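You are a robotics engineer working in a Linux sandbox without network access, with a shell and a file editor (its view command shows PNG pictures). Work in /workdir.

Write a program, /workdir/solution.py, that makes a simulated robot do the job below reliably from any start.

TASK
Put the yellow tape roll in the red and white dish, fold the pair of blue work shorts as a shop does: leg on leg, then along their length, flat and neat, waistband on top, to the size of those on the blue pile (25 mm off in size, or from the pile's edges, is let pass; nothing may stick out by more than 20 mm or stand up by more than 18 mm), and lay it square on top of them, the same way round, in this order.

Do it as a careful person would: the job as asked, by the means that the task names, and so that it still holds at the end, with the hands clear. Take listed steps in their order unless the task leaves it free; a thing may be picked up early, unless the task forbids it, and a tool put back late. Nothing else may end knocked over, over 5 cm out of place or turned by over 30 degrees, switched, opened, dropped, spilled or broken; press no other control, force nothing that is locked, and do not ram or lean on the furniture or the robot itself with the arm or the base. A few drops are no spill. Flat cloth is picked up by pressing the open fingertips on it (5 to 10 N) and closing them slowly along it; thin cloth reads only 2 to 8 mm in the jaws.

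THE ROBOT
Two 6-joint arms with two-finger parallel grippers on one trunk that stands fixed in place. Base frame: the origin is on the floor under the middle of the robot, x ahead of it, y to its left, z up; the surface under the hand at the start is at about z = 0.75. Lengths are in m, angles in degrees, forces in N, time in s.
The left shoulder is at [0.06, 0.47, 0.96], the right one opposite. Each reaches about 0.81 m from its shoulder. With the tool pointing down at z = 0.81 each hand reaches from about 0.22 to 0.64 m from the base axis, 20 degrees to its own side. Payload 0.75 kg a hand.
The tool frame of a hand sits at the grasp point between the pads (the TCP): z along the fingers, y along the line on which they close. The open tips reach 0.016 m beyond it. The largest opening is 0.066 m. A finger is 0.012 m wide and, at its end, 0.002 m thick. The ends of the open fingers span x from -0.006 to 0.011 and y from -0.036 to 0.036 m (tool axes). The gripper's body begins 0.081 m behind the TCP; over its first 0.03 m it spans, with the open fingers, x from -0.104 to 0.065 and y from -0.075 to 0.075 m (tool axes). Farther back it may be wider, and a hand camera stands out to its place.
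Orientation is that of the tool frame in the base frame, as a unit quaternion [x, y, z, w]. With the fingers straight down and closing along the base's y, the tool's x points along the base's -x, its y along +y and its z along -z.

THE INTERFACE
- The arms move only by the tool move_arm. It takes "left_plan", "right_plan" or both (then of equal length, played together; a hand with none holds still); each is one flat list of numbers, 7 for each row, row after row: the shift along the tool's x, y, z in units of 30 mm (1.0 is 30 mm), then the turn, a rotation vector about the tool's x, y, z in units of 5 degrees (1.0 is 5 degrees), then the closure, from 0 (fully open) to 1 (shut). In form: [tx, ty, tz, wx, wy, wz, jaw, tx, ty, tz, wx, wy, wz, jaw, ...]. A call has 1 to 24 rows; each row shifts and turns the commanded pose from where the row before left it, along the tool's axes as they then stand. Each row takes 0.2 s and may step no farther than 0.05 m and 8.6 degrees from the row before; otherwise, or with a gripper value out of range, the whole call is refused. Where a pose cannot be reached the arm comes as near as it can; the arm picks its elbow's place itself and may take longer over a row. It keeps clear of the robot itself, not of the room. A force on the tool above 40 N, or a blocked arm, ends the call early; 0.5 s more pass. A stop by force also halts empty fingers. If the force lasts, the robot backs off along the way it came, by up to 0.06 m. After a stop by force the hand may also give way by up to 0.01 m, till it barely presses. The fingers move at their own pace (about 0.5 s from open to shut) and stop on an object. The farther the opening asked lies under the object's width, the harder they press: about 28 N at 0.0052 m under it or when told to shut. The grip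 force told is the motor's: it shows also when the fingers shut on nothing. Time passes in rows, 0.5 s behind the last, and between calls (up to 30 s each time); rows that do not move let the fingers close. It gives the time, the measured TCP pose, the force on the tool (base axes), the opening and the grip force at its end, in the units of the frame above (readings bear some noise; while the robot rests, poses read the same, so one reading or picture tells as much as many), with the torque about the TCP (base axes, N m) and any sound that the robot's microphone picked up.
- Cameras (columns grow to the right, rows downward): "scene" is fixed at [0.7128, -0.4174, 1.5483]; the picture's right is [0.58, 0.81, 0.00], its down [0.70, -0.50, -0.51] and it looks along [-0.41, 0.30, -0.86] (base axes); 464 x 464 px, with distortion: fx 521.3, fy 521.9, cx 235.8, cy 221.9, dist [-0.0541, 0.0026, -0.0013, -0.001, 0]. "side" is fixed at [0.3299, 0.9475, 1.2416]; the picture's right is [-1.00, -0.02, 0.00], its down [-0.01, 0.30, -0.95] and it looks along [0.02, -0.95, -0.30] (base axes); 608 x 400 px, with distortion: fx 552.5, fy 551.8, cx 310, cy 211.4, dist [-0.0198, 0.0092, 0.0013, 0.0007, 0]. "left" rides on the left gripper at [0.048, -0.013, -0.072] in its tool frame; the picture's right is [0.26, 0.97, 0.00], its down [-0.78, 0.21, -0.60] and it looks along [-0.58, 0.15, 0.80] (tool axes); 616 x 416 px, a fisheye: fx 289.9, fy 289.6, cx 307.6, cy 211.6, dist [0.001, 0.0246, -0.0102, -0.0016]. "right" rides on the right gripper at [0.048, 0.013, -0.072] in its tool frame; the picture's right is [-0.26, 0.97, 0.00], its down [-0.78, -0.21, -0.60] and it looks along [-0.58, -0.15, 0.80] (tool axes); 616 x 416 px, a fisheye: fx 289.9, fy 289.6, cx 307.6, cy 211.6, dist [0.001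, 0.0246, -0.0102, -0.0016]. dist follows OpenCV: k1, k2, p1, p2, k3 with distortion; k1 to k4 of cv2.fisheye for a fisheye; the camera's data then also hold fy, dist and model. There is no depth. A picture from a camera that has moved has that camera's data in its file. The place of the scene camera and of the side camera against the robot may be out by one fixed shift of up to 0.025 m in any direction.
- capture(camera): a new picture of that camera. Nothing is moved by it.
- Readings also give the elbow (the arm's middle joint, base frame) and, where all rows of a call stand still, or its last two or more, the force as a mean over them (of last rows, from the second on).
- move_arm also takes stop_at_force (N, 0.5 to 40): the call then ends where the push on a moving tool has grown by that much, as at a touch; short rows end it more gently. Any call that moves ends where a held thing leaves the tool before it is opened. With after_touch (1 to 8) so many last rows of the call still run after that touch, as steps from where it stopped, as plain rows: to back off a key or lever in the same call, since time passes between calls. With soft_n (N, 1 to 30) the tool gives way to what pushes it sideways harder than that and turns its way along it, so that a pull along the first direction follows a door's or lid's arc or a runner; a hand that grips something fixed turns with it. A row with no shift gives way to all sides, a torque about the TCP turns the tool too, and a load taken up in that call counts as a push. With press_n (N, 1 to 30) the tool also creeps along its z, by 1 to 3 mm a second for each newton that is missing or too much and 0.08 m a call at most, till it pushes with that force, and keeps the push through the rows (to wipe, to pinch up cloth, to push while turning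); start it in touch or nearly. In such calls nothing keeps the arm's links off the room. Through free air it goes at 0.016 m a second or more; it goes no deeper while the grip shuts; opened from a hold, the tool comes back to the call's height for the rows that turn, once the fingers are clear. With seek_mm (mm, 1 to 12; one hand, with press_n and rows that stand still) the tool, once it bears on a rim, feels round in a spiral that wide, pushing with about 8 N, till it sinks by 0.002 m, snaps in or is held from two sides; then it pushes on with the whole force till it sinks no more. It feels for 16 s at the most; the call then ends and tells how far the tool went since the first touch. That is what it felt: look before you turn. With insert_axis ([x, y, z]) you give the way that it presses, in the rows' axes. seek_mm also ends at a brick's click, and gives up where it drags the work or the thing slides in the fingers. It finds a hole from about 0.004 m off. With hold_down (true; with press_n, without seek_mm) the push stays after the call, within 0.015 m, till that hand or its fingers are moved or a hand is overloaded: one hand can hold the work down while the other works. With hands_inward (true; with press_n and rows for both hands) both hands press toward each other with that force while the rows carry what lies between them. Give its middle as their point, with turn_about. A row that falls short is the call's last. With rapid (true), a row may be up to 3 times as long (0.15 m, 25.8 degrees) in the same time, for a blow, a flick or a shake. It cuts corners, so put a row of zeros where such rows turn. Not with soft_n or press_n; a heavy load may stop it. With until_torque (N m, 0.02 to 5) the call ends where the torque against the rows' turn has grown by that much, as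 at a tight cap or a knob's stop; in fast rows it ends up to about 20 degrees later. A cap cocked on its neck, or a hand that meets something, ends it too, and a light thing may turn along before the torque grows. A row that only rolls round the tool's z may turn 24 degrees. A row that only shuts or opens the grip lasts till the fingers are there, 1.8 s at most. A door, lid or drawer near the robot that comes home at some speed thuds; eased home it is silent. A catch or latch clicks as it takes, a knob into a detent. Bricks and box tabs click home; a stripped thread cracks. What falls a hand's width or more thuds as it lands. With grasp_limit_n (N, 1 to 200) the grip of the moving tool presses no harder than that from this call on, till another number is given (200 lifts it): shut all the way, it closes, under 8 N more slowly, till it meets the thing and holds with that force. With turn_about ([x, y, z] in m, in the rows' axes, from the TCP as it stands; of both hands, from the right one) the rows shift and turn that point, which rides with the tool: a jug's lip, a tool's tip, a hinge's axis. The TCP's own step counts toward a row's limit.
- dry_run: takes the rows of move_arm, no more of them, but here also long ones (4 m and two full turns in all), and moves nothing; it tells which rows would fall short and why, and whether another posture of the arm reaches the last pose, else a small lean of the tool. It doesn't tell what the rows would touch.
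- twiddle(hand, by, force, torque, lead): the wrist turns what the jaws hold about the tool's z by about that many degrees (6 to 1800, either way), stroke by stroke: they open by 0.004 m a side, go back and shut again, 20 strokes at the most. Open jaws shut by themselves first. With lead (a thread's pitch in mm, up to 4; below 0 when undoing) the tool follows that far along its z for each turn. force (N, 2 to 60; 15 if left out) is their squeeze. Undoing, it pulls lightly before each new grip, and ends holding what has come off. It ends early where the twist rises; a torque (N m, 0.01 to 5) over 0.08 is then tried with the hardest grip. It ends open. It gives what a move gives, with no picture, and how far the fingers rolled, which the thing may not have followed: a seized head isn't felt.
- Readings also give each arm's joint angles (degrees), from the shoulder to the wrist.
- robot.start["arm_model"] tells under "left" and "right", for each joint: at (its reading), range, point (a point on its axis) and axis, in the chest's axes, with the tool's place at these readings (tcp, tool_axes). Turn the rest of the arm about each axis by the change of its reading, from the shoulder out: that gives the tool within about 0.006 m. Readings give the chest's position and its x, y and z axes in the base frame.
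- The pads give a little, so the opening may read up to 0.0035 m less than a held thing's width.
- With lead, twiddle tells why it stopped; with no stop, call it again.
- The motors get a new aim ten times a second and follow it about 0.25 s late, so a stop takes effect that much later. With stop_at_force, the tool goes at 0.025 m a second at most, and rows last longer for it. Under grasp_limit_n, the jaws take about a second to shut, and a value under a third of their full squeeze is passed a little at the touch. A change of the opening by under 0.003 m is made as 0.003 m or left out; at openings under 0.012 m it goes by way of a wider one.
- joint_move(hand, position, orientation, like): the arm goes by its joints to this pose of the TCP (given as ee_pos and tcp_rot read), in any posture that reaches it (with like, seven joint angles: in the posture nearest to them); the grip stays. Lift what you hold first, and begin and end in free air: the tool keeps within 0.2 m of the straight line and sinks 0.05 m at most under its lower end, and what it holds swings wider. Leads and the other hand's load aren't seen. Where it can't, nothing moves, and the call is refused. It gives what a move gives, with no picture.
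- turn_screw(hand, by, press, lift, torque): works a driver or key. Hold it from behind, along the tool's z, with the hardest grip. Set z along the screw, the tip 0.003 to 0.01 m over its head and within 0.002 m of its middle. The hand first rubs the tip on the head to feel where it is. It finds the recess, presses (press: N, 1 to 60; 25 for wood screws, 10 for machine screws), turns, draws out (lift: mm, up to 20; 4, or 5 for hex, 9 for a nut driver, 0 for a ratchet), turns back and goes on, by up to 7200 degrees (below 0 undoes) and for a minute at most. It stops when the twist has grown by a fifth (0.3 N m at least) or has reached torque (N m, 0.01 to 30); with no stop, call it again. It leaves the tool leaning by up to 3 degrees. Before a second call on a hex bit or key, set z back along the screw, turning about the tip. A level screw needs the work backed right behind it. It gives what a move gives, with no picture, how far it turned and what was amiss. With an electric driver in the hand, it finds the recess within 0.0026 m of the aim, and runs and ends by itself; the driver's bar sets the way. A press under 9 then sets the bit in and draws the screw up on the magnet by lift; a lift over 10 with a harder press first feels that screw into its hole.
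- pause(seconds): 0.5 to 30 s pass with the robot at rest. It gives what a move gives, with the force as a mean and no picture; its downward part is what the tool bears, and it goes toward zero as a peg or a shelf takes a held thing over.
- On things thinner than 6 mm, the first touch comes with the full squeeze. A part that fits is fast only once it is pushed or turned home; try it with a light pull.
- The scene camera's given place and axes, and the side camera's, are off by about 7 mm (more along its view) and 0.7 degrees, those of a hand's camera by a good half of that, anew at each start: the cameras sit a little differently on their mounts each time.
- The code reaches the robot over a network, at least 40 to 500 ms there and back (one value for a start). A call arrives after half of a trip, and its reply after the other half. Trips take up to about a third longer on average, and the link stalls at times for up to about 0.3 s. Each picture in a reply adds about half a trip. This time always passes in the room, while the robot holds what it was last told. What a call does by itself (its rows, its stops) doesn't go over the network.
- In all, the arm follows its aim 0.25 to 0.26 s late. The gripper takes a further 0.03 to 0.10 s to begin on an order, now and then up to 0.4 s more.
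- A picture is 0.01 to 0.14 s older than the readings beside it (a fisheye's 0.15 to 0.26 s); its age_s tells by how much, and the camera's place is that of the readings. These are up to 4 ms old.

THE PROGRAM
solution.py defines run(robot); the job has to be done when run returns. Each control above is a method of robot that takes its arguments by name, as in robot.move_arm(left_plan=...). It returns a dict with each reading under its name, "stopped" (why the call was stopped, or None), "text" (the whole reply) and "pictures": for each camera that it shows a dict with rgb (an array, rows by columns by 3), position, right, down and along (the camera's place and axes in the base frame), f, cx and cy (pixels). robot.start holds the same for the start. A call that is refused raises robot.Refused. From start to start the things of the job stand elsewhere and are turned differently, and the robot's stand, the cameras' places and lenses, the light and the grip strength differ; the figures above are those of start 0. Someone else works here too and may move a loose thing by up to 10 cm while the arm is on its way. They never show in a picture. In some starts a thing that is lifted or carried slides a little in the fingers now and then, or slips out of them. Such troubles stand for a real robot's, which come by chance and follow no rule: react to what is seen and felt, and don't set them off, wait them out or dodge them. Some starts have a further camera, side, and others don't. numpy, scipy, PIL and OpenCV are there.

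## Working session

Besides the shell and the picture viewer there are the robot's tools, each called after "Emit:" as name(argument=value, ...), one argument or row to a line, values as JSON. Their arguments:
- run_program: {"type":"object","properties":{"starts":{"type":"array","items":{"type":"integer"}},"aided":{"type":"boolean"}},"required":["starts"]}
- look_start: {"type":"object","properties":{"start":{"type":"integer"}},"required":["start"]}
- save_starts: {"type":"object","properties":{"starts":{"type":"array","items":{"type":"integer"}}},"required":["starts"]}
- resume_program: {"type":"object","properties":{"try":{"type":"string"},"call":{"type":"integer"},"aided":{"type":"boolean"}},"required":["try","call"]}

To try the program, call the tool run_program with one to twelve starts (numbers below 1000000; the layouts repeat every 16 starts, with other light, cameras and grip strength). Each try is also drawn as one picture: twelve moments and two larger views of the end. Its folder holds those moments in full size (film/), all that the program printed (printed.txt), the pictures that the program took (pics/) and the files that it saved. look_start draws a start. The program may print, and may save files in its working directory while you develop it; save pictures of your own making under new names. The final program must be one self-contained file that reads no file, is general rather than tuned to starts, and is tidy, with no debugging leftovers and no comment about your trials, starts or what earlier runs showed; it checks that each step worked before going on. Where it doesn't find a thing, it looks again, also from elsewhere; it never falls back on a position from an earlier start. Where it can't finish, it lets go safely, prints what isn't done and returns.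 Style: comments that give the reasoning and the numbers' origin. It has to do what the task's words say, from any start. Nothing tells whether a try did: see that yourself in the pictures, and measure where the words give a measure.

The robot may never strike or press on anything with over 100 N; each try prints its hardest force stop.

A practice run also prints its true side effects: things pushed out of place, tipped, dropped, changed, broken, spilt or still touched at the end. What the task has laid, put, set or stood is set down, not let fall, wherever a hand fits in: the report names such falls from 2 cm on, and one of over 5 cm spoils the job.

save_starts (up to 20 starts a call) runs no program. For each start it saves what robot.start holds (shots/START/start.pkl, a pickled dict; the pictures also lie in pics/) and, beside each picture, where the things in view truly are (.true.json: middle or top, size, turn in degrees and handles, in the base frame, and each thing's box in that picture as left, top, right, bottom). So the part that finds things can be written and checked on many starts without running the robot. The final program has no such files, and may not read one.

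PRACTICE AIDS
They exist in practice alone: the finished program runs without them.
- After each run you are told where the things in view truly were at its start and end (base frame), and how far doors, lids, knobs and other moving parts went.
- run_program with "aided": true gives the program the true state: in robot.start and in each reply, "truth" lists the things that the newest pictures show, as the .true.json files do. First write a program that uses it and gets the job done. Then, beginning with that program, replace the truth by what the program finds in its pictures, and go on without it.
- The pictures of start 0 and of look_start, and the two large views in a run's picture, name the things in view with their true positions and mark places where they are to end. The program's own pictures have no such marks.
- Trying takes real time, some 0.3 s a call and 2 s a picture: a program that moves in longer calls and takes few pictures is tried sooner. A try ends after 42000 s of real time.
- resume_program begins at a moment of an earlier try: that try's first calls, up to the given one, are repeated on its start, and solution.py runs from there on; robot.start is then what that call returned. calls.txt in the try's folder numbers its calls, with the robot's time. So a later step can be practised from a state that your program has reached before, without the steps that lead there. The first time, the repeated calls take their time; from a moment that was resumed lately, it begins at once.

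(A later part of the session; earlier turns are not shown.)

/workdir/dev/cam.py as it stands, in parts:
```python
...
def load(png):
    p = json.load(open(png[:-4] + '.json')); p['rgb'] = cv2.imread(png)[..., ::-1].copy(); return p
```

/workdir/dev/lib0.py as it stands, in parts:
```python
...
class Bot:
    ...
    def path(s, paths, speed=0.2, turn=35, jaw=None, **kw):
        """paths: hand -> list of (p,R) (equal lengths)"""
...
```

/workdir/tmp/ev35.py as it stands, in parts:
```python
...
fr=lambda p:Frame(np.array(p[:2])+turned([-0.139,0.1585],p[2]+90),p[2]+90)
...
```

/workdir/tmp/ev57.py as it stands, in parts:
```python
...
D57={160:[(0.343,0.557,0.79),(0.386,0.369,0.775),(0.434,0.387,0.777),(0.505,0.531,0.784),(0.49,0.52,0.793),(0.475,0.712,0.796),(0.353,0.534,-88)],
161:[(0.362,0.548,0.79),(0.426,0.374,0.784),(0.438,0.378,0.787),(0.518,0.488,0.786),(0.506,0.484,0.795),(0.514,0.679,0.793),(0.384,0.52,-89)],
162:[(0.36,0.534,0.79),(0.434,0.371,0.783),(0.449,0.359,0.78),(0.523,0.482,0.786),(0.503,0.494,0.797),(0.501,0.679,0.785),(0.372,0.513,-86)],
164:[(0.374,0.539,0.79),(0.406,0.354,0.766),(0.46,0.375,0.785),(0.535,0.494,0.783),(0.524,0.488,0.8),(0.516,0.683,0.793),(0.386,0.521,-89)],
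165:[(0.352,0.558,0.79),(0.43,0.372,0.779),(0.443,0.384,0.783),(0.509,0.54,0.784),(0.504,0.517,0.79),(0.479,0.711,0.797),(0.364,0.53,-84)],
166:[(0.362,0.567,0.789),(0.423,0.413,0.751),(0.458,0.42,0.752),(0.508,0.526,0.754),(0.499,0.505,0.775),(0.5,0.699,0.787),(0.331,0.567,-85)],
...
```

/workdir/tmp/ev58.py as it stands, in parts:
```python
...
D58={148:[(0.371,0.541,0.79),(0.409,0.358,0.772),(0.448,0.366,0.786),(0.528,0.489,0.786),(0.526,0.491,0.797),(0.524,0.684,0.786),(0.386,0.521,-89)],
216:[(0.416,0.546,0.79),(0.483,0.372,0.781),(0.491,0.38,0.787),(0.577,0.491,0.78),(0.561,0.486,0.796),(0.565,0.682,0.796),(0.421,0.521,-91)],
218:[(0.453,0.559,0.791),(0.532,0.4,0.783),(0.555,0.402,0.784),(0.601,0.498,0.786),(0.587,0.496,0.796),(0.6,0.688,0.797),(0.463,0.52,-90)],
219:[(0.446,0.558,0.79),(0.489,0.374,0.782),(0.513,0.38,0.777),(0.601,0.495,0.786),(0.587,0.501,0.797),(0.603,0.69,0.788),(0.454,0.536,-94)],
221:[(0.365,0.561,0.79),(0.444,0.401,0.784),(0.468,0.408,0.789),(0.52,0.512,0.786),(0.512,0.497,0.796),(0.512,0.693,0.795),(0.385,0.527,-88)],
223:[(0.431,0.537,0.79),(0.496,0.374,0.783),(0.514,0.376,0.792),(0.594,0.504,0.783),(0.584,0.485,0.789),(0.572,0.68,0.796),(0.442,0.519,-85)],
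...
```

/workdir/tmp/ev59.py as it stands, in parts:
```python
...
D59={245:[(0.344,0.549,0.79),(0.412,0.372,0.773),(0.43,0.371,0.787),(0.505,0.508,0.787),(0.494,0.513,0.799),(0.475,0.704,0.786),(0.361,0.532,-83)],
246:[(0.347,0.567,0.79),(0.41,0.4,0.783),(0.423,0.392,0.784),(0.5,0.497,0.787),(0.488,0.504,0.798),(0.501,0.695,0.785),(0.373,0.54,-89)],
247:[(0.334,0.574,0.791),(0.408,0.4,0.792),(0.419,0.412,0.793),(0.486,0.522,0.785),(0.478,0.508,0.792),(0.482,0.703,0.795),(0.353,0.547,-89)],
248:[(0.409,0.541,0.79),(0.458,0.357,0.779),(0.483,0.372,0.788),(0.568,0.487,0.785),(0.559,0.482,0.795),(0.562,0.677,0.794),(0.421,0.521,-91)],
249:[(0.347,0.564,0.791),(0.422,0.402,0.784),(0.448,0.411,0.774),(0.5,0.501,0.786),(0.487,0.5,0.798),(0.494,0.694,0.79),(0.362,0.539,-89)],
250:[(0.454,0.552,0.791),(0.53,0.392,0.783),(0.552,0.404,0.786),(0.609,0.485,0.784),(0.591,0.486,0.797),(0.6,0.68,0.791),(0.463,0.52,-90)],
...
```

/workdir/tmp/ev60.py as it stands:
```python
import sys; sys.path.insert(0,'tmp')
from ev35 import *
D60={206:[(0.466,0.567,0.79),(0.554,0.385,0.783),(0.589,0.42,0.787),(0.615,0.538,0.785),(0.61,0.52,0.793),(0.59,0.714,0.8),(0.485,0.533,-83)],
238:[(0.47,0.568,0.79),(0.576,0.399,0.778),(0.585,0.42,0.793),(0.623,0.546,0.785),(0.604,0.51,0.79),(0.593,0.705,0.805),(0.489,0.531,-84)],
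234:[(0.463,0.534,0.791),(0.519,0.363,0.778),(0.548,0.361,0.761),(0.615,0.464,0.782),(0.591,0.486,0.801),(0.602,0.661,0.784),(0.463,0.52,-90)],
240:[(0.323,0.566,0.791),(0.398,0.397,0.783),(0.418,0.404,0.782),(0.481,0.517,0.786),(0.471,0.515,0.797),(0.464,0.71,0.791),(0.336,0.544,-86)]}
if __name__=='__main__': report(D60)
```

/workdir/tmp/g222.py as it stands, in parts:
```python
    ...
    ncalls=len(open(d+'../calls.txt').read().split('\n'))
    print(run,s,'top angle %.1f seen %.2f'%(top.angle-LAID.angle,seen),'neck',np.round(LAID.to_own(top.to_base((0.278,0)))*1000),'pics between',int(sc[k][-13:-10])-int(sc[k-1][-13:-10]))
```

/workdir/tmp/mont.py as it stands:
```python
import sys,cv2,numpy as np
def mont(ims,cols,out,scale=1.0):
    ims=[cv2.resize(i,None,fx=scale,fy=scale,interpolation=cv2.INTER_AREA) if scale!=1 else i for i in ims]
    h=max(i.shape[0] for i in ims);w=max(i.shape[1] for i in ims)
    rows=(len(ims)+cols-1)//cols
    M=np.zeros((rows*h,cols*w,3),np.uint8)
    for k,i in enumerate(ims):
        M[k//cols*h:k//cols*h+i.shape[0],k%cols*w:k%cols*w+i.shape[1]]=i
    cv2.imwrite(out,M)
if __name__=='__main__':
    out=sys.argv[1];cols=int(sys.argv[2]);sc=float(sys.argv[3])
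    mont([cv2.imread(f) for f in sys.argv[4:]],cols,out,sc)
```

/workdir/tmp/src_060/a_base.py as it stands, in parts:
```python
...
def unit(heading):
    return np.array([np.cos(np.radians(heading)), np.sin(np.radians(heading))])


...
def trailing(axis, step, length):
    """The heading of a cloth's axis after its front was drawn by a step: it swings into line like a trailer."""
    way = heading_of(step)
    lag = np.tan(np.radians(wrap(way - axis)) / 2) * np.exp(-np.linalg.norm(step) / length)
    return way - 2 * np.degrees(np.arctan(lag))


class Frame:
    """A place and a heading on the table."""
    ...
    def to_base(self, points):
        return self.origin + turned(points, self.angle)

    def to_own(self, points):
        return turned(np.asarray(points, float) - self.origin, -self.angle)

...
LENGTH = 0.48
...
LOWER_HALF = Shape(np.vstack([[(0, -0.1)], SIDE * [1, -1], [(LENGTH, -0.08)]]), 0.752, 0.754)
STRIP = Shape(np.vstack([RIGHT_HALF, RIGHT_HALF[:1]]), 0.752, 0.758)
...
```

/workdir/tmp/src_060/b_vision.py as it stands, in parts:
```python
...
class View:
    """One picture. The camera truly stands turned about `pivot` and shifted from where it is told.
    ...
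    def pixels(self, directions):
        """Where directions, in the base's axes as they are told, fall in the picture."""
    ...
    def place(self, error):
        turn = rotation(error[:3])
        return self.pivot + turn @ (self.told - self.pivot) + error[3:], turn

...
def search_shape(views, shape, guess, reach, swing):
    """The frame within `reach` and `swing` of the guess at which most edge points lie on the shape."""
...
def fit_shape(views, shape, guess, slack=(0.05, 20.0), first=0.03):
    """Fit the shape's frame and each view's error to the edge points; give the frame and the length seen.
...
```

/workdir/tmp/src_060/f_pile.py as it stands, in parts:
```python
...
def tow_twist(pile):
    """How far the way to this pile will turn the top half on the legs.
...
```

View /workdir/tmp/m.png

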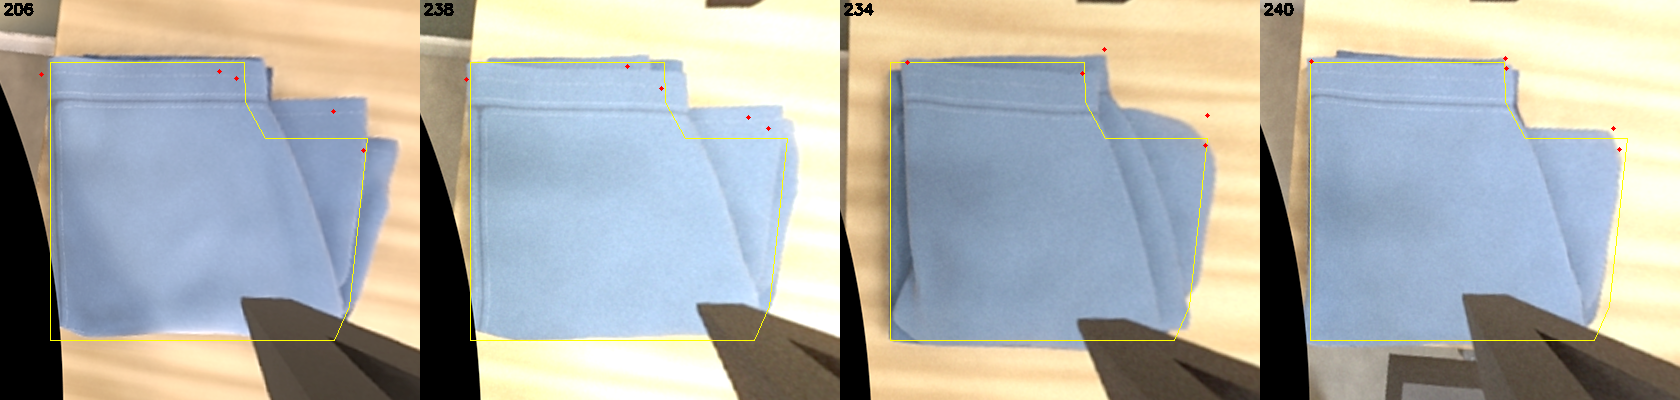

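```bash
cd /workdir; sed -n 1,148p src/e_fold.py; grep -hn "^ *\(142\|158\|174\|190\|14\|30\|46\|62\|78\|94\|110\|126\):\|[{,]\(142\|158\|174\|190\):" tmp/ev*.py | cut -c1-200; ls -d runs/*start{14,30,46,62,78,94,110,126,142,158,174,190} 2>/dev/null | tr '\n' ' '; ls runs/060_start206/pics | tr '\n' ' '
```

```text
# ---------------------------------------------------------------- leg on leg
# The left leg goes onto the right one, which gives the pile's way round. Cloth stays flat where it
# is pulled and rucks where it is pushed, so the shorts are first drawn round by their left side
# till both hands can reach the right side, where that has to be laid.

CLOTH = TABLE + 0.002
HEM_OPENING = 0.046
HEM_FINGER = np.array([0.016, -0.008])   # the outer finger's place in the hem's corner
HEM_CLOSING = -65                        # and the heading from it to the inner finger
SCOOP_LEAN, SCOOP_TOWARD = 52, -57
SCOOP_DEPTH, SCOOP_RETREAT = 0.024, 0.014
NECK_GOAL = np.array([0.41, 0.32])
SWEEP_RISE = 0.008
FACING = {'left': -90, 'right': 90}      # jaws along the seam, turned so that no wrist meets its stop


def check_grips(arms, hands):
    if not all(arms.holds(hand) for hand in hands):
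        raise Failed('the shorts slipped out of the fingers')


def find_corner(arms, hand, shape, guess, viewpoint):
    """Measure a corner from close by with the hand that is to take it."""
    for height in (0.0, 0.05, 0.1):
        position, axes = viewpoint(guess)
        arms.move({hand: [reaching(hand, position + height * UP, axes)]}, openings={hand: OPEN})
        views = [arms.look(hand)]
        corner, seen = fit_shape(views, shape, search_shape(views, shape, guess, 0.04, 20), first=0.015)
        if seen > 0.6 * shape.lengths.sum():
            return corner
    raise Failed('a corner of the shorts is not to be seen')


def draw_hem_in(arms, shorts):
    """Slide the left hem toward the middle, into the right hand's reach; say where its corner may be."""
    way = [tips_at(shorts.at(u, v, CLOTH), tool(shorts.angle + yaw))
           for u, v, yaw in ((0.049, 0.242, -90), (0.06, 0.13, -80), (0.095, 0.024, -68))]
    arms.approach({'left': way[0]}, 0.053)
    arms.touch({'left': way[0]}, 4)
    arms.move({'left': way[1:]}, speed=0.12, press_n=4)
    arms.move({'left': [raised(way[-1], 0.1)]})
    return Frame(shorts.to_base((0.006, 0.078)), shorts.angle + 33)


def scoop_pose(corner, inside):
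    """The hand leaning sideways, its lower fingertip on the table `inside` of the waist's side."""
    toward = corner.angle + SCOOP_TOWARD
    return tips_at(corner.at(-0.026, -inside, TABLE), tool(toward + 90, SCOOP_LEAN, toward), OPEN / 2 + 0.001)


def take_waist(arms, corner):
    """Slide one finger under the waist's corner; a pinch would leave a lasting crease in the band.

    Gives the place of the grip in the shorts' frame.
    """
    for attempt in range(3):
        corner = find_corner(arms, 'left', WAIST_CORNER, corner, lambda at: raised(scoop_pose(at, -0.03), 0.09))
        depth = SCOOP_DEPTH + 0.006 * attempt
        start, end = scoop_pose(corner, -0.018), scoop_pose(corner, depth)
        push = dict(insert_axis=(-UP @ start[1]).tolist())
        arms.move({'left': [raised(start, 0.016)]})
        arms.touch({'left': start}, 3 + attempt, **push)
        # Friction on the table holds the soft arm back by some 12 mm.
        arms.move({'left': [scoop_pose(corner, depth + 0.012)]}, speed=0.05, press_n=3 + attempt, **push)
        inside = depth + (corner.to_own(end[0][:2]) - corner.to_own(arms.place('left')[:2]))[1]
        # Closing, the lower finger goes forward too and would ruck the band, so the hand gives way.
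        back = xyz(-SCOOP_RETREAT * (attempt == 0) * unit(corner.angle + SCOOP_TOWARD))
        arms.move({'left': [(arms.place('left') + back, end[1])]}, openings={'left': 0.0}, touching=True)
        arms.clamp(['left'])
        arms.lift(['left'], 0.03)
        if arms.holds('left'):
            return np.array([LENGTH - 0.02, WAIST - inside + 0.004])
        arms.move({'left': [raised(start, 0.03)]}, openings={'left': OPEN})
    raise Failed('the waist would not be picked up')


def hem_pose(corner):
    point = corner.at(*HEM_FINGER + HEM_OPENING / 2 * unit(HEM_CLOSING), CLOTH)
    yaw = corner.angle + HEM_CLOSING + 90
    # It leans only about the line on which the jaws close, so that both fingers bear alike.
    return tips_at(point, reaching('right', point + TIP * UP, tool(yaw), yaw)[1])


def take_hem(arms, corner):
    """Pinch the hem's corner; give the place of the grip in the shorts' frame."""
    for attempt in range(3):
        corner = find_corner(arms, 'right', HEM_CORNER, corner, lambda at: raised(hem_pose(at), 0.1))
        poses = {'right': hem_pose(corner)}
        arms.approach(poses, HEM_OPENING)
        arms.touch(poses, 7 + attempt)
        arms.pinch(poses, 7 + attempt, 2)
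        arms.lift(['right'], 0.03)
        if arms.holds('right'):
            # The leg hangs from where the inner finger came down.
            return (0, HEM) + HEM_FINGER + HEM_OPENING * unit(HEM_CLOSING)
        arms.grip({'right': HEM_OPENING})
    raise Failed('the hem would not be picked up')


def flap_point(shorts, grip, angle, tautness=1.0, base=0.77):
    """Where a grip on the left half is when that stands at an angle from the table."""
    across, height = tautness * grip[1] * unit(angle)
    return shorts.at(grip[0], across, base + height)


def draw_round(arms, shorts, grips):
    """Lift the left half and draw the waist to the left; the right half swings after it. Give its frame."""
    neck = shorts.to_base((LENGTH, 0))
    hem_yaw = heading_of(-arms.pose('right')[1][:, 0])
    arms.move({'right': [reaching('right', xyz(arms.place('right'), 0.86), tool(hem_yaw))]}, speed=0.16)
    ways = {hand: [] for hand in HANDS}
    for share in (0.1, 0.25, 0.5, 0.75, 1.0):
        step = share * (NECK_GOAL - neck)
        # The right half trails from the neck along a line 29 degrees off the middle seam.
        angle = trailing(shorts.angle + 29, step, 0.42) - 29
        moved = Frame(neck + step - LENGTH * unit(angle), angle)
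        toward = angle + SCOOP_TOWARD - 18 * share
        ways['left'].append((flap_point(moved, grips['left'], 32), tool(toward + 90, SCOOP_LEAN + (22 - SCOOP_LEAN) * share, toward)))
        ways['right'].append(reaching('right', flap_point(moved, grips['right'], 60 + 25 * share, 0.95),
                                      tool(hem_yaw + 15 * share)))
    arms.move(ways, speed=0.16)
    check_grips(arms, HANDS)
    # The slack in the lifted half leaves the other one 10 mm and 2 degrees short of that. The right
    # arm may hide most of its outline, but any piece of it that shows improves on this reckoning.
    reckoned = Frame(moved.to_base((-0.008, 0.006)), moved.angle - 2)
    return fit_shape([arms.look('scene')], LOWER_HALF, reckoned, slack=(0.015, 2.5))[0]


def lay_flap(arms, shorts, grips):
    """Take the left half over the middle seam, a little slack, and lay it on the right one."""
    ways = {hand: [] for hand in HANDS}
    for angle, tautness, base in ((95, 0.9, 0.77), (130, 0.88, 0.77), (160, 0.93, 0.77), (180, 1.01, 0.79)):
        left, right = (flap_point(shorts, grips[hand], angle, tautness, base) for hand in HANDS)
        # The waist's edge has to end up pointing outward, so that hand leans back as far as it can.
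        leans = [tool(shorts.angle, lean, shorts.angle + 90) for lean in range(min(25, angle - 90), -1, -1)]
        upright = reaching('left', left, tool(shorts.angle))[1]
        ways['left'].append((left, next((axes for axes in leans if in_reach('left', left, axes)), upright)))
        ways['right'].append(reaching('right', right, tool(shorts.angle - (90 + HEM_CLOSING) * (angle / 90 - 1))))
    arms.move(ways, speed=0.16)
    check_grips(arms, HANDS)
    arms.settle({hand: ways[hand][-1] for hand in HANDS}, 0.007)
    arms.grip({'left': 0.026, 'right': HEM_OPENING})
    clear = left + xyz(0.045 * unit(shorts.angle - 90), 0.004)
    arms.move({'left': [reaching('left', clear + height * UP, tool(shorts.angle)) for height in (0, 0.07)],
               'right': [raised(ways['right'][-1], height) for height in (0.03, 0.07)]}, speed=0.15)


def stroke_outward(arms, shorts, stations):
18:190:[(0.47,0.567,0.79),(0.53,0.369,0.788),(0.564,0.399,0.788),(0.622,0.537,0.785),(0.615,0.512,0.79),(0.607,0.706,0.799),(0.489,0.53,-84)]}
runs/002_start14 runs/005_start14 runs/013_start14 runs/014_start14 runs/015_start14 runs/017_start30 runs/019_start46 runs/021_start62 runs/027_start78 runs/028_start78 runs/029_start94 runs/030_start110 runs/031_start126 runs/032_start126 runs/034_start142 runs/034_start158 runs/034_start174 runs/035_start190 000_left.json 000_left.png 000_right.json 000_right.png 000_scene.json 000_scene.png 000_side.json 000_side.png 002_left.json 002_left.png 003_right.json 003_right.png 004_scene.json 004_scene.png 006_right.json 006_right.png 007_right.json 007_right.png 009_right.json 009_right.png 011_right.json 011_right.png 019_right.json 019_right.png 025_right.json 025_right.png 026_right.json 026_right.png 028_left.json 028_left.png 029_right.json 029_right.png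 030_scene.json 030_scene.png 040_left.json 040_left.png 052_right.json 052_right.png 064_scene.json 064_scene.png 095_left.json 095_left.png 098_left.json 098_left.png 099_right.json 099_right.png 100_scene.json 100_scene.png 129_right.json 129_right.png 130_scene.json 130_scene.png 139_left.json 139_left.png 158_left.json 158_left.png 197_left.json 197_left.png 202_left.json 202_left.png 
```

```bash
cd /workdir; python3 - <<'E'
import sys,glob,cv2,numpy as np; sys.path.insert(0,'tmp')
from mont import mont
ims=[]
for d in ['060_start206','060_start238','060_start234','060_start240']:
    sc=sorted(glob.glob('runs/%s/pics/*scene.png'%d)); 
    f=sc[-2]; n=int(f.split('/')[-1][:3])
    L=[x for x in sorted(glob.glob('runs/%s/pics/*left.png'%d)) if int(x.split('/')[-1][:3])<n][-1]
    R=[x for x in sorted(glob.glob('runs/%s/pics/*right.png'%d)) if int(x.split('/')[-1][:3])<n][-1]
    print(f,L,R)
    row=[cv2.resize(cv2.imread(x),(int(416*cv2.imread(x).shape[1]/cv2.imread(x).shape[0]),416)) for x in (f,L,R)]
    im=np.hstack(row); cv2.putText(im,d,(3,14),0,0.5,(0,255,255),1); ims.append(im)
cv2.imwrite('tmp/m.png',cv2.resize(np.vstack(ims),None,fx=0.9,fy=0.9))
E
```

```text
runs/060_start206/pics/100_scene.png runs/060_start206/pics/098_left.png runs/060_start206/pics/099_right.png
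runs/060_start238/pics/105_scene.png runs/060_start238/pics/103_left.png runs/060_start238/pics/104_right.png
runs/060_start234/pics/098_scene.png runs/060_start234/pics/096_left.png runs/060_start234/pics/097_right.png
runs/060_start240/pics/098_scene.png runs/060_start240/pics/096_left.png runs/060_start240/pics/097_right.png
```

View /workdir/tmp/m.png

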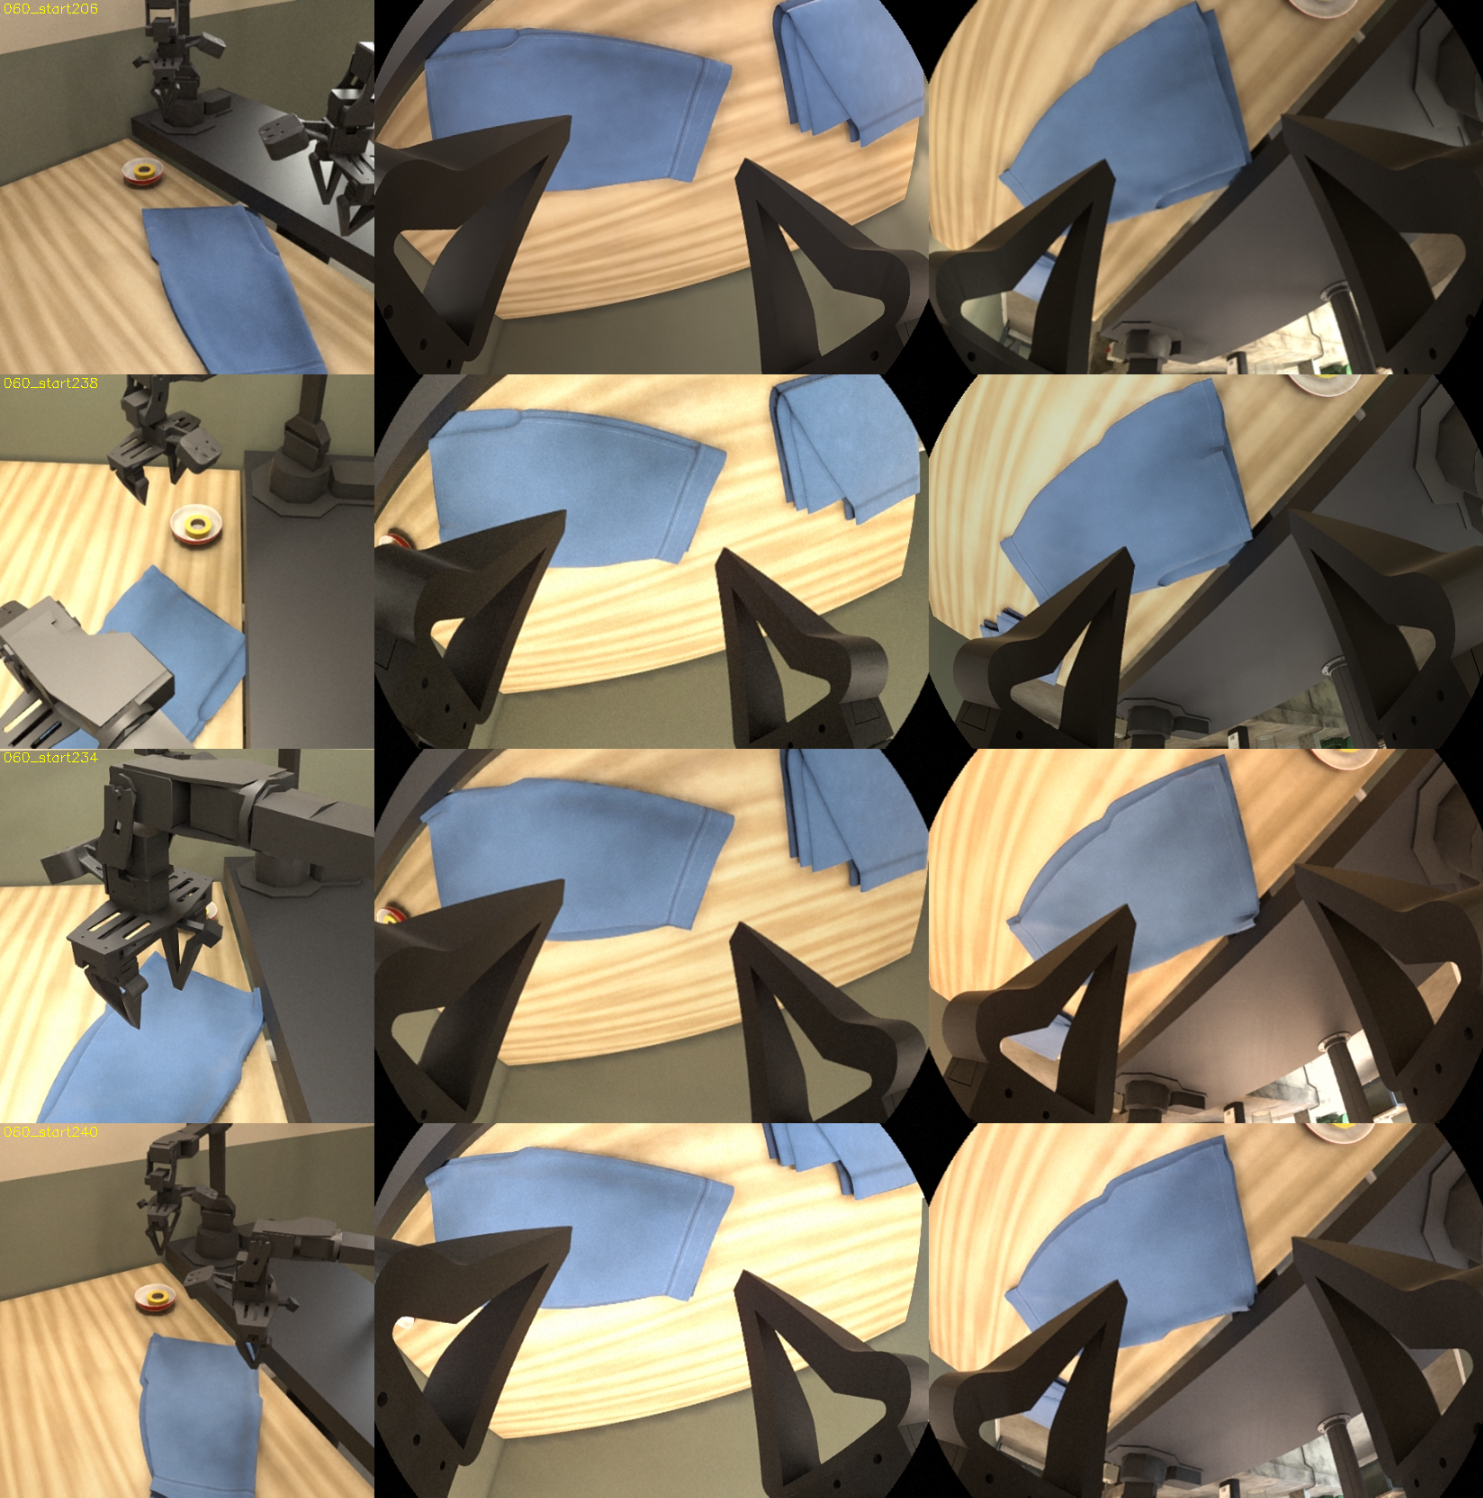

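```bash
cd /workdir; ls runs/034_start142/pics | grep png | tr '\n' ' '; echo; ls runs/034_start142 runs/034_start142/film runs/060_start206/film| tr '\n' ' '; cut -c1-200 runs/034_start142/printed.txt | head -40; sed -n 1,60p dev/off.py | cut -c1-170; sed -n 146,149p src/e_fold.py
```

```text
runs/034_start142: calls.txt dbg.txt film.png log.pkl printed.txt solution.py  runs/060_start206/film: 00_0s.png 01_16s.png 02_32s.png 03_51s.png 04_71s.png 05_88s.png 06_109s.png 07_128s.png 08_144s.png 09_170s.png 10_200s.png 11_229s.png The tape roll is in the dish and the shorts lie folded on the pile.
"""offline helpers: load the program's vision on logged pictures"""
import sys,pickle,glob,json,numpy as np,cv2,time
exec(open('/workdir/src/a_base.py').read()+open('/workdir/src/b_vision.py').read())
np.set_printoptions(precision=1,suppress=True,linewidth=200)
def log(run,s): return pickle.load(open(f'/workdir/runs/{int(run):03d}_start{s}/log.pkl','rb'))
def starts(run): return sorted(int(d.split('start')[1]) for d in glob.glob(f'/workdir/runs/{int(run):03d}_start*'))
def entry(L,cam,tag): return [e for e in L if e[0]==f'cap {cam} {tag}'][-1]
def view(L,cam,tag,error=np.zeros(6),sd=4.0):
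    r=entry(L,cam,tag)[1]; st=r['state']
    if cam in HANDS: return View(cam,r['pictures'][cam],error,[np.radians(sd)]*3+[0.004]*3,(np.array(st[cam+'_ee_pos']),Rotation.from_quat(st[cam+'_tcp_rot']).as_matrix()
    return View(cam,r['pictures'][cam],error,[np.radians(0.8)]*3+[0.015]*3)
def truths(L,name): return [o for e in L for o in e[1].get('truth',[]) if o['name']==name]
def pile_truth(L):
    o=max(truths(L,'folded pair of blue work shorts'),key=lambda o:o['centre'][2]); a=o['yaw_deg' if 'yaw_deg' in o else [k for k in o if 'turn' in k or 'yaw' in k][0]]+9
    return Frame(np.array(o['centre'][:2])+turned([-0.139,0.1585],a),a)


def stroke_outward(arms, shorts, stations):
    """Brush outward just over the cloth; that unrolls an edge which stayed turned up, and drags nothing."""
ls: cannot access 'runs/034_start142/film': No such file or directory
```

```bash
cd /workdir; cat > tmp/over.py <<'E'
import sys,glob,json; sys.path.insert(0,'dev'); sys.path.insert(0,'tmp')
from off import *
from mont import mont
def scene(f):
    j=json.load(open(f[:-4]+'.json')); j={k:(np.array(v) if isinstance(v,list) else v) for k,v in j.items()}
    j['rgb']=cv2.imread(f)[...,::-1].copy(); return j
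def ortho(f,js,fr):
    pic=scene(js); im=cv2.imread(f)
    if im.shape[:2]!=pic['rgb'].shape[:2]: im=cv2.resize(im,pic['rgb'].shape[1::-1])
    v=View('scene',pic,np.zeros(6),[0.01]*6)
    us=np.arange(0.55,-0.07,-0.002); vs=np.arange(0.12,-0.40,-0.002)
    U,V=np.meshgrid(us,vs,indexing='ij'); xy=fr.to_base(np.stack([U,V],-1).reshape(-1,2)).reshape(*U.shape,2)
    c,t=v.place(v.error); px=v.pixels((np.dstack([xy,np.full(U.shape,0.753)])-c)@t).astype(np.float32)
    o=cv2.remap(im,px[...,0],px[...,1],cv2.INTER_CUBIC)
    to=lambda q:(int((0.12-q[1])*500),int((0.55-q[0])*500))
    cv2.polylines(o,[np.array([to(q) for q in STRIP.corners])],True,(0,255,255),1)
    return o
ims=[]
for d in sys.argv[1:]:
    sc=sorted(glob.glob('runs/%s/pics/*scene.png'%d)); a,b=sc[-3],sc[-2]
    neck=np.array([0.461+0.24,0.02]); step=np.array([0.41,0.32])-neck; ang=trailing(29,step,0.42)-29
    moved=Frame(neck+step-LENGTH*unit(ang),ang); rk=Frame(moved.to_base((-0.008,0.006)),ang-2)
    v=View('scene',scene(a),np.zeros(6),[1e-4]*6); fr,seen=fit_shape([v],LOWER_HALF,rk,slack=(0.015,2.5))
    v2=View('scene',scene(b),np.zeros(6),[1e-4]*6); st,s2=fit_shape([v2],STRIP,search_shape([v2],STRIP,fr,0.06,10))
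    print(d,'fit vs reckoned: neck',1000*(rk.to_own(fr.to_base((0.48,0)))-(0.48,0)),'hem',1000*(rk.to_own(fr.to_base((0,-0.317)))-(0,-0.317)),'seen %.2f'%seen,'| strip vs fit: neck',1000*(fr.to_own(st.to_base((0.48,0)))-(0.48,0)),'hem',1000*(fr.to_own(st.to_base((0,-0.317)))-(0,-0.317)),'%.2f'%s2)
    films=sorted(glob.glob('runs/%s/film/0[45]_*.png'%d))
    for f in [a]+films+[b]:
        o=ortho(f,a,fr); cv2.putText(o,d[9:]+' '+f.split('/')[-1][:7],(3,14),0,0.45,(0,0,255),1); ims.append(o)
mont(ims,8,'tmp/m.png',0.9)
E
timeout 100 python3 tmp/over.py 060_start206 060_start238 059_start254 058_start222 060_start234 060_start240 059_start248 059_start253
```

```text
060_start206 fit vs reckoned: neck [10.2  2.9] hem [10.4  2.7] seen 0.69 | strip vs fit: neck [-40.2 -19.9] hem [-42.7 -16.1] 0.86
060_start238 fit vs reckoned: neck [  7.2 -15.1] hem [  4.4 -10.7] seen 0.67 | strip vs fit: neck [  7.4 -18.5] hem [-2.9 -2.3] 0.56
059_start254 fit vs reckoned: neck [-13.8 -10.3] hem [-16.4  -6.3] seen 0.57 | strip vs fit: neck [-83.4  45. ] hem [-39.6 -13. ] 0.17
058_start222 fit vs reckoned: neck [29.5 -0.6] hem [ 37.7 -12.6] seen 0.68 | strip vs fit: neck [ 90.8 -97.5] hem [  4.  121.6] 0.32
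060_start234 fit vs reckoned: neck [-15.  -18.7] hem [-18.1 -13.8] seen 0.68 | strip vs fit: neck [-0.3 10.5] hem [ 9.2 -3.5] 0.65
060_start240 fit vs reckoned: neck [27.   6.6] hem [31.9 -0.7] seen 0.73 | strip vs fit: neck [5.2 0.3] hem [3.7 2.6] 0.85
059_start248 fit vs reckoned: neck [17.  -9.5] hem [16.9 -9.4] seen 0.71 | strip vs fit: neck [2.5 4. ] hem [ 5.3 -0.1] 0.73
059_start253 fit vs reckoned: neck [-0.6 10.9] hem [-6.6 20.1] seen 0.75 | strip vs fit: neck [  4.3 -13.7] hem [-0.7 -6.1] 1.06
```

View /workdir/tmp/m.png

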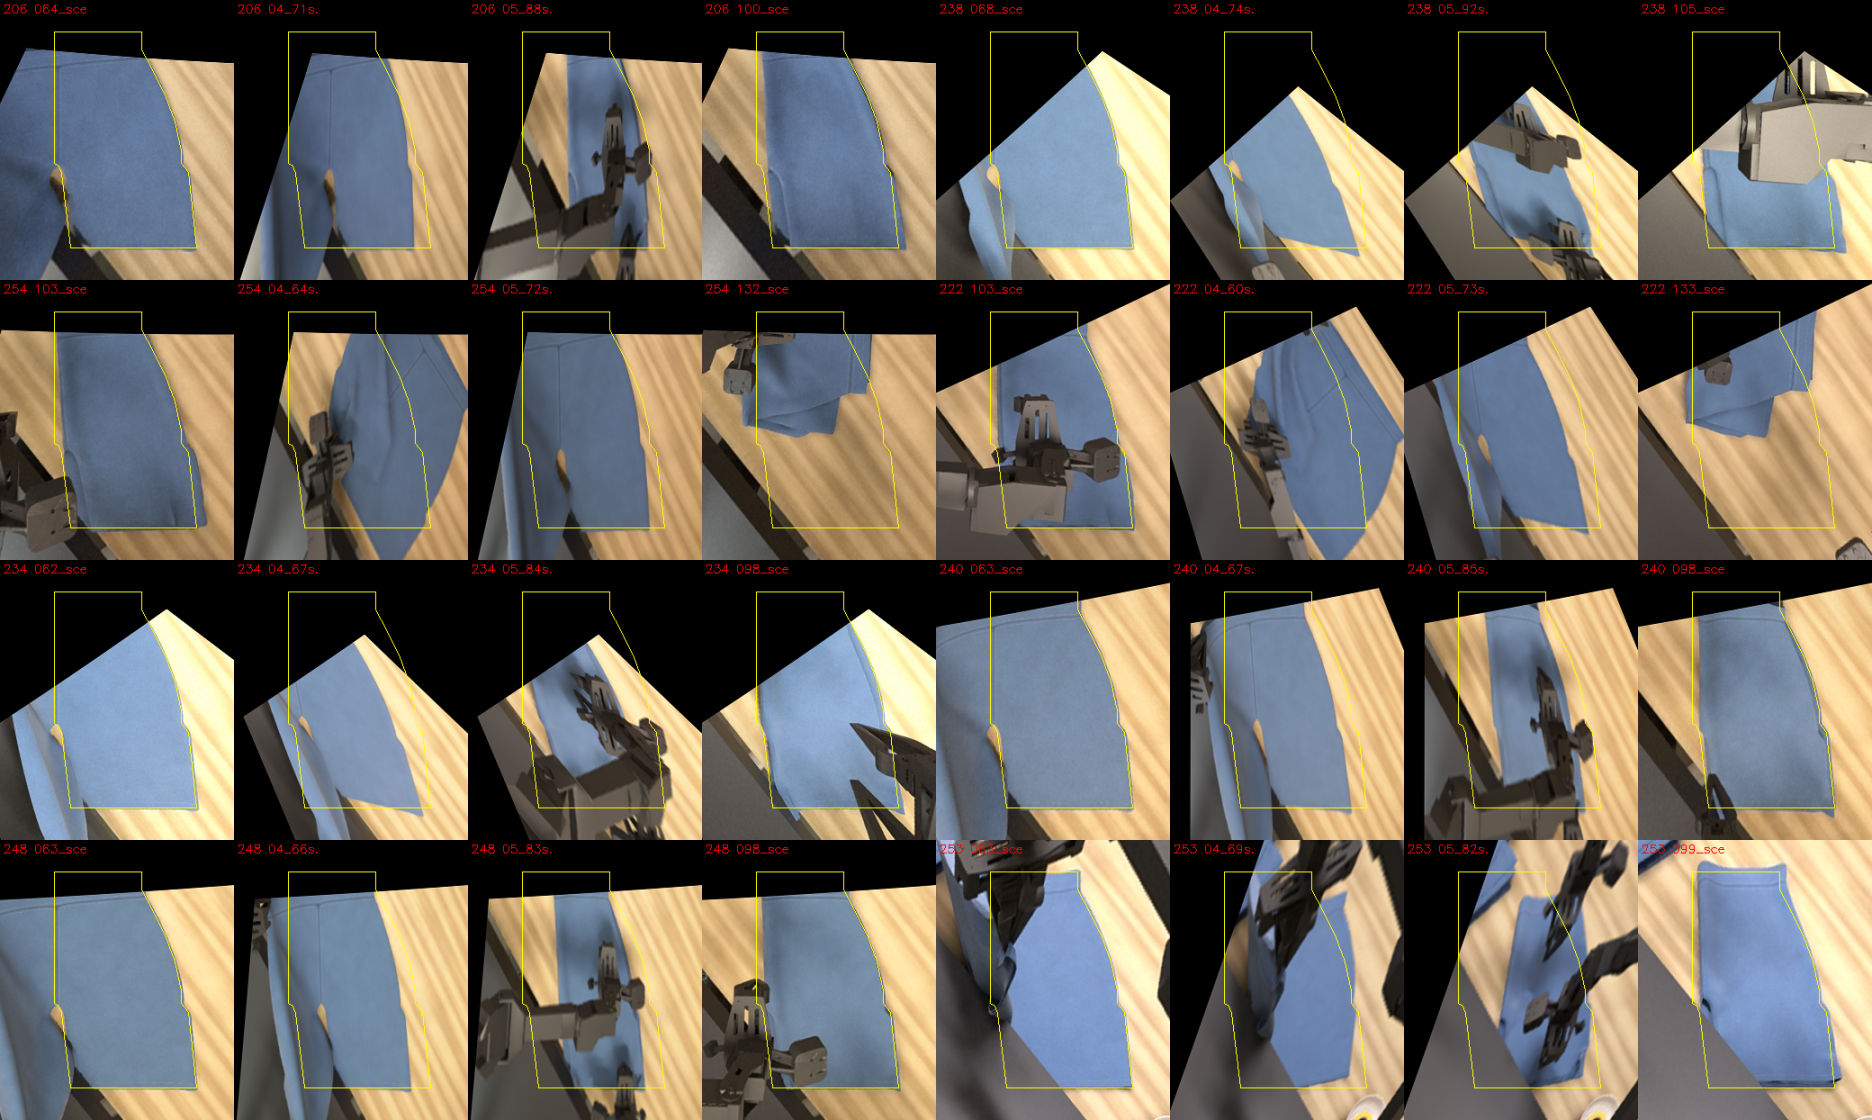

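```bash
cd /workdir; cat > tmp/reg60.py <<'E'
import sys; sys.path.insert(0,'tmp'); sys.path.insert(0,'.')
from ev35 import fr
import numpy as np, solution as S
from ev57 import D57
from ev58 import D58
from ev59 import D59
from ev60 import D60
for name,D in (('57',D57),('58-60',{**D58,**D59,**D60})):
    rows=[]
    for s,d in D.items():
        p=fr(d[-1]); tw=S.tow_twist(S.Frame(p.origin,p.angle)); m=[1000*p.to_own(q[:2]) for q in d[:6]]
        rows.append((tw,s,s%16,m[0][0],m[0][1],(m[1][0]+m[2][0])/2,min(m[1][1],m[2][1]),(m[1][1]+m[2][1])/2,(m[3][0]+m[4][0])/2,(m[3][1]+m[4][1])/2,m[5][0],m[5][1]))
    rows.sort(); print(name,'twist start L | mid u v | hem u, outer v, mean v | waist u v | neck u v')
    if name!='57':
        for r in rows: print('%5.1f %3d L%-2d | %4.0f %4.0f | %4.0f %4.0f %4.0f | %4.0f %4.0f | %4.0f %4.0f'%r)
    R=np.array([r for r in rows if r[1] not in (166,224) and r[2]!=14])
    A=np.c_[np.ones(len(R)),R[:,0]]; c=np.linalg.lstsq(A,R[:,3:],rcond=None)[0]
    print(' at 0 ',c[0].round(0)); print(' slope',c[1].round(1)); print(' sd   ',(R[:,3:]-A@c).std(0).round(1))
E
python3 tmp/reg60.py
```

```text
57 twist start L | mid u v | hem u, outer v, mean v | waist u v | neck u v
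 at 0  [ 125. -136.  190. -318. -312.  275. -193.  275.   -4.]
 slope [-0.6  2.6 -2.2  0.6  0.4  1.1  5.9 -1.7  6.5]
 sd    [5.5 4.9 8.2 7.5 5.7 4.3 6.  3.5 4.7]
58-60 twist start L | mid u v | hem u, outer v, mean v | waist u v | neck u v
 -2.7 218 L10 |  129 -119 |  220 -278 -277 |  270 -182 |  276    9
 -2.7 234 L10 |  139 -144 |  210 -318 -316 |  279 -204 |  278  -17
 -2.7 250 L10 |  130 -126 |  217 -286 -280 |  276 -193 |  276    2
 -2.7 238 L14 |  124 -120 |  217 -299 -289 |  263 -174 |  261    4
 -2.4 206 L14 |  124 -122 |  209 -314 -299 |  265 -178 |  265    8
 -2.1 219 L11 |  129 -137 |  197 -318 -314 |  281 -187 |  277    6
 -2.1 251 L11 |  125 -131 |  195 -301 -301 |  277 -189 |  279    4
 -1.7 223 L15 |  130 -140 |  189 -308 -307 |  283 -196 |  283   -9
 -1.3 216 L8  |  134 -134 |  208 -306 -302 |  288 -188 |  280    5
 -1.3 248 L8  |  127 -139 |  191 -322 -314 |  282 -193 |  277   -0
 -0.3 227 L3  |  123 -135 |  167 -318 -315 |  279 -190 |  286    2
  0.4 148 L4  |  124 -138 |  179 -322 -318 |  279 -192 |  280    2
  0.6 252 L12 |  123 -134 |  204 -298 -294 |  274 -196 |  275   -3
  0.6 221 L13 |  120 -124 |  206 -286 -283 |  269 -186 |  272    3
  0.6 253 L13 |  122 -131 |  202 -308 -296 |  267 -197 |  275  -10
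  1.6 246 L6  |  113 -131 |  180 -307 -303 |  259 -200 |  270   -6
  1.6 230 L6  |  119 -122 |  199 -289 -289 |  263 -192 |  273    2
  1.9 229 L5  |  116 -130 |  170 -313 -311 |  260 -194 |  266    0
  2.1 249 L9  |  124 -133 |  210 -297 -292 |  270 -199 |  274   -6
  2.1 224 L0  |  128 -132 |  221 -298 -282 |  264 -203 |  282  -20
  2.1 245 L5  |  124 -140 |  179 -327 -325 |  274 -197 |  273   -2
  2.7 231 L7  |  125 -131 |  211 -304 -295 |  272 -192 |  274   -4
  2.7 247 L7  |  120 -131 |  197 -306 -301 |  267 -193 |  271   -5
  3.0 240 L0  |  128 -136 |  201 -309 -307 |  277 -196 |  278   -2
 at 0  [ 125. -133.  197. -306. -302.  274. -193.  276.   -1.]
 slope [-1.9  0.2 -2.  -0.8 -0.5 -2.1 -0.8 -1.2 -0.6]
 sd    [ 4.3  6.  13.9 12.6 12.7  6.2  4.8  3.7  5.9]
```

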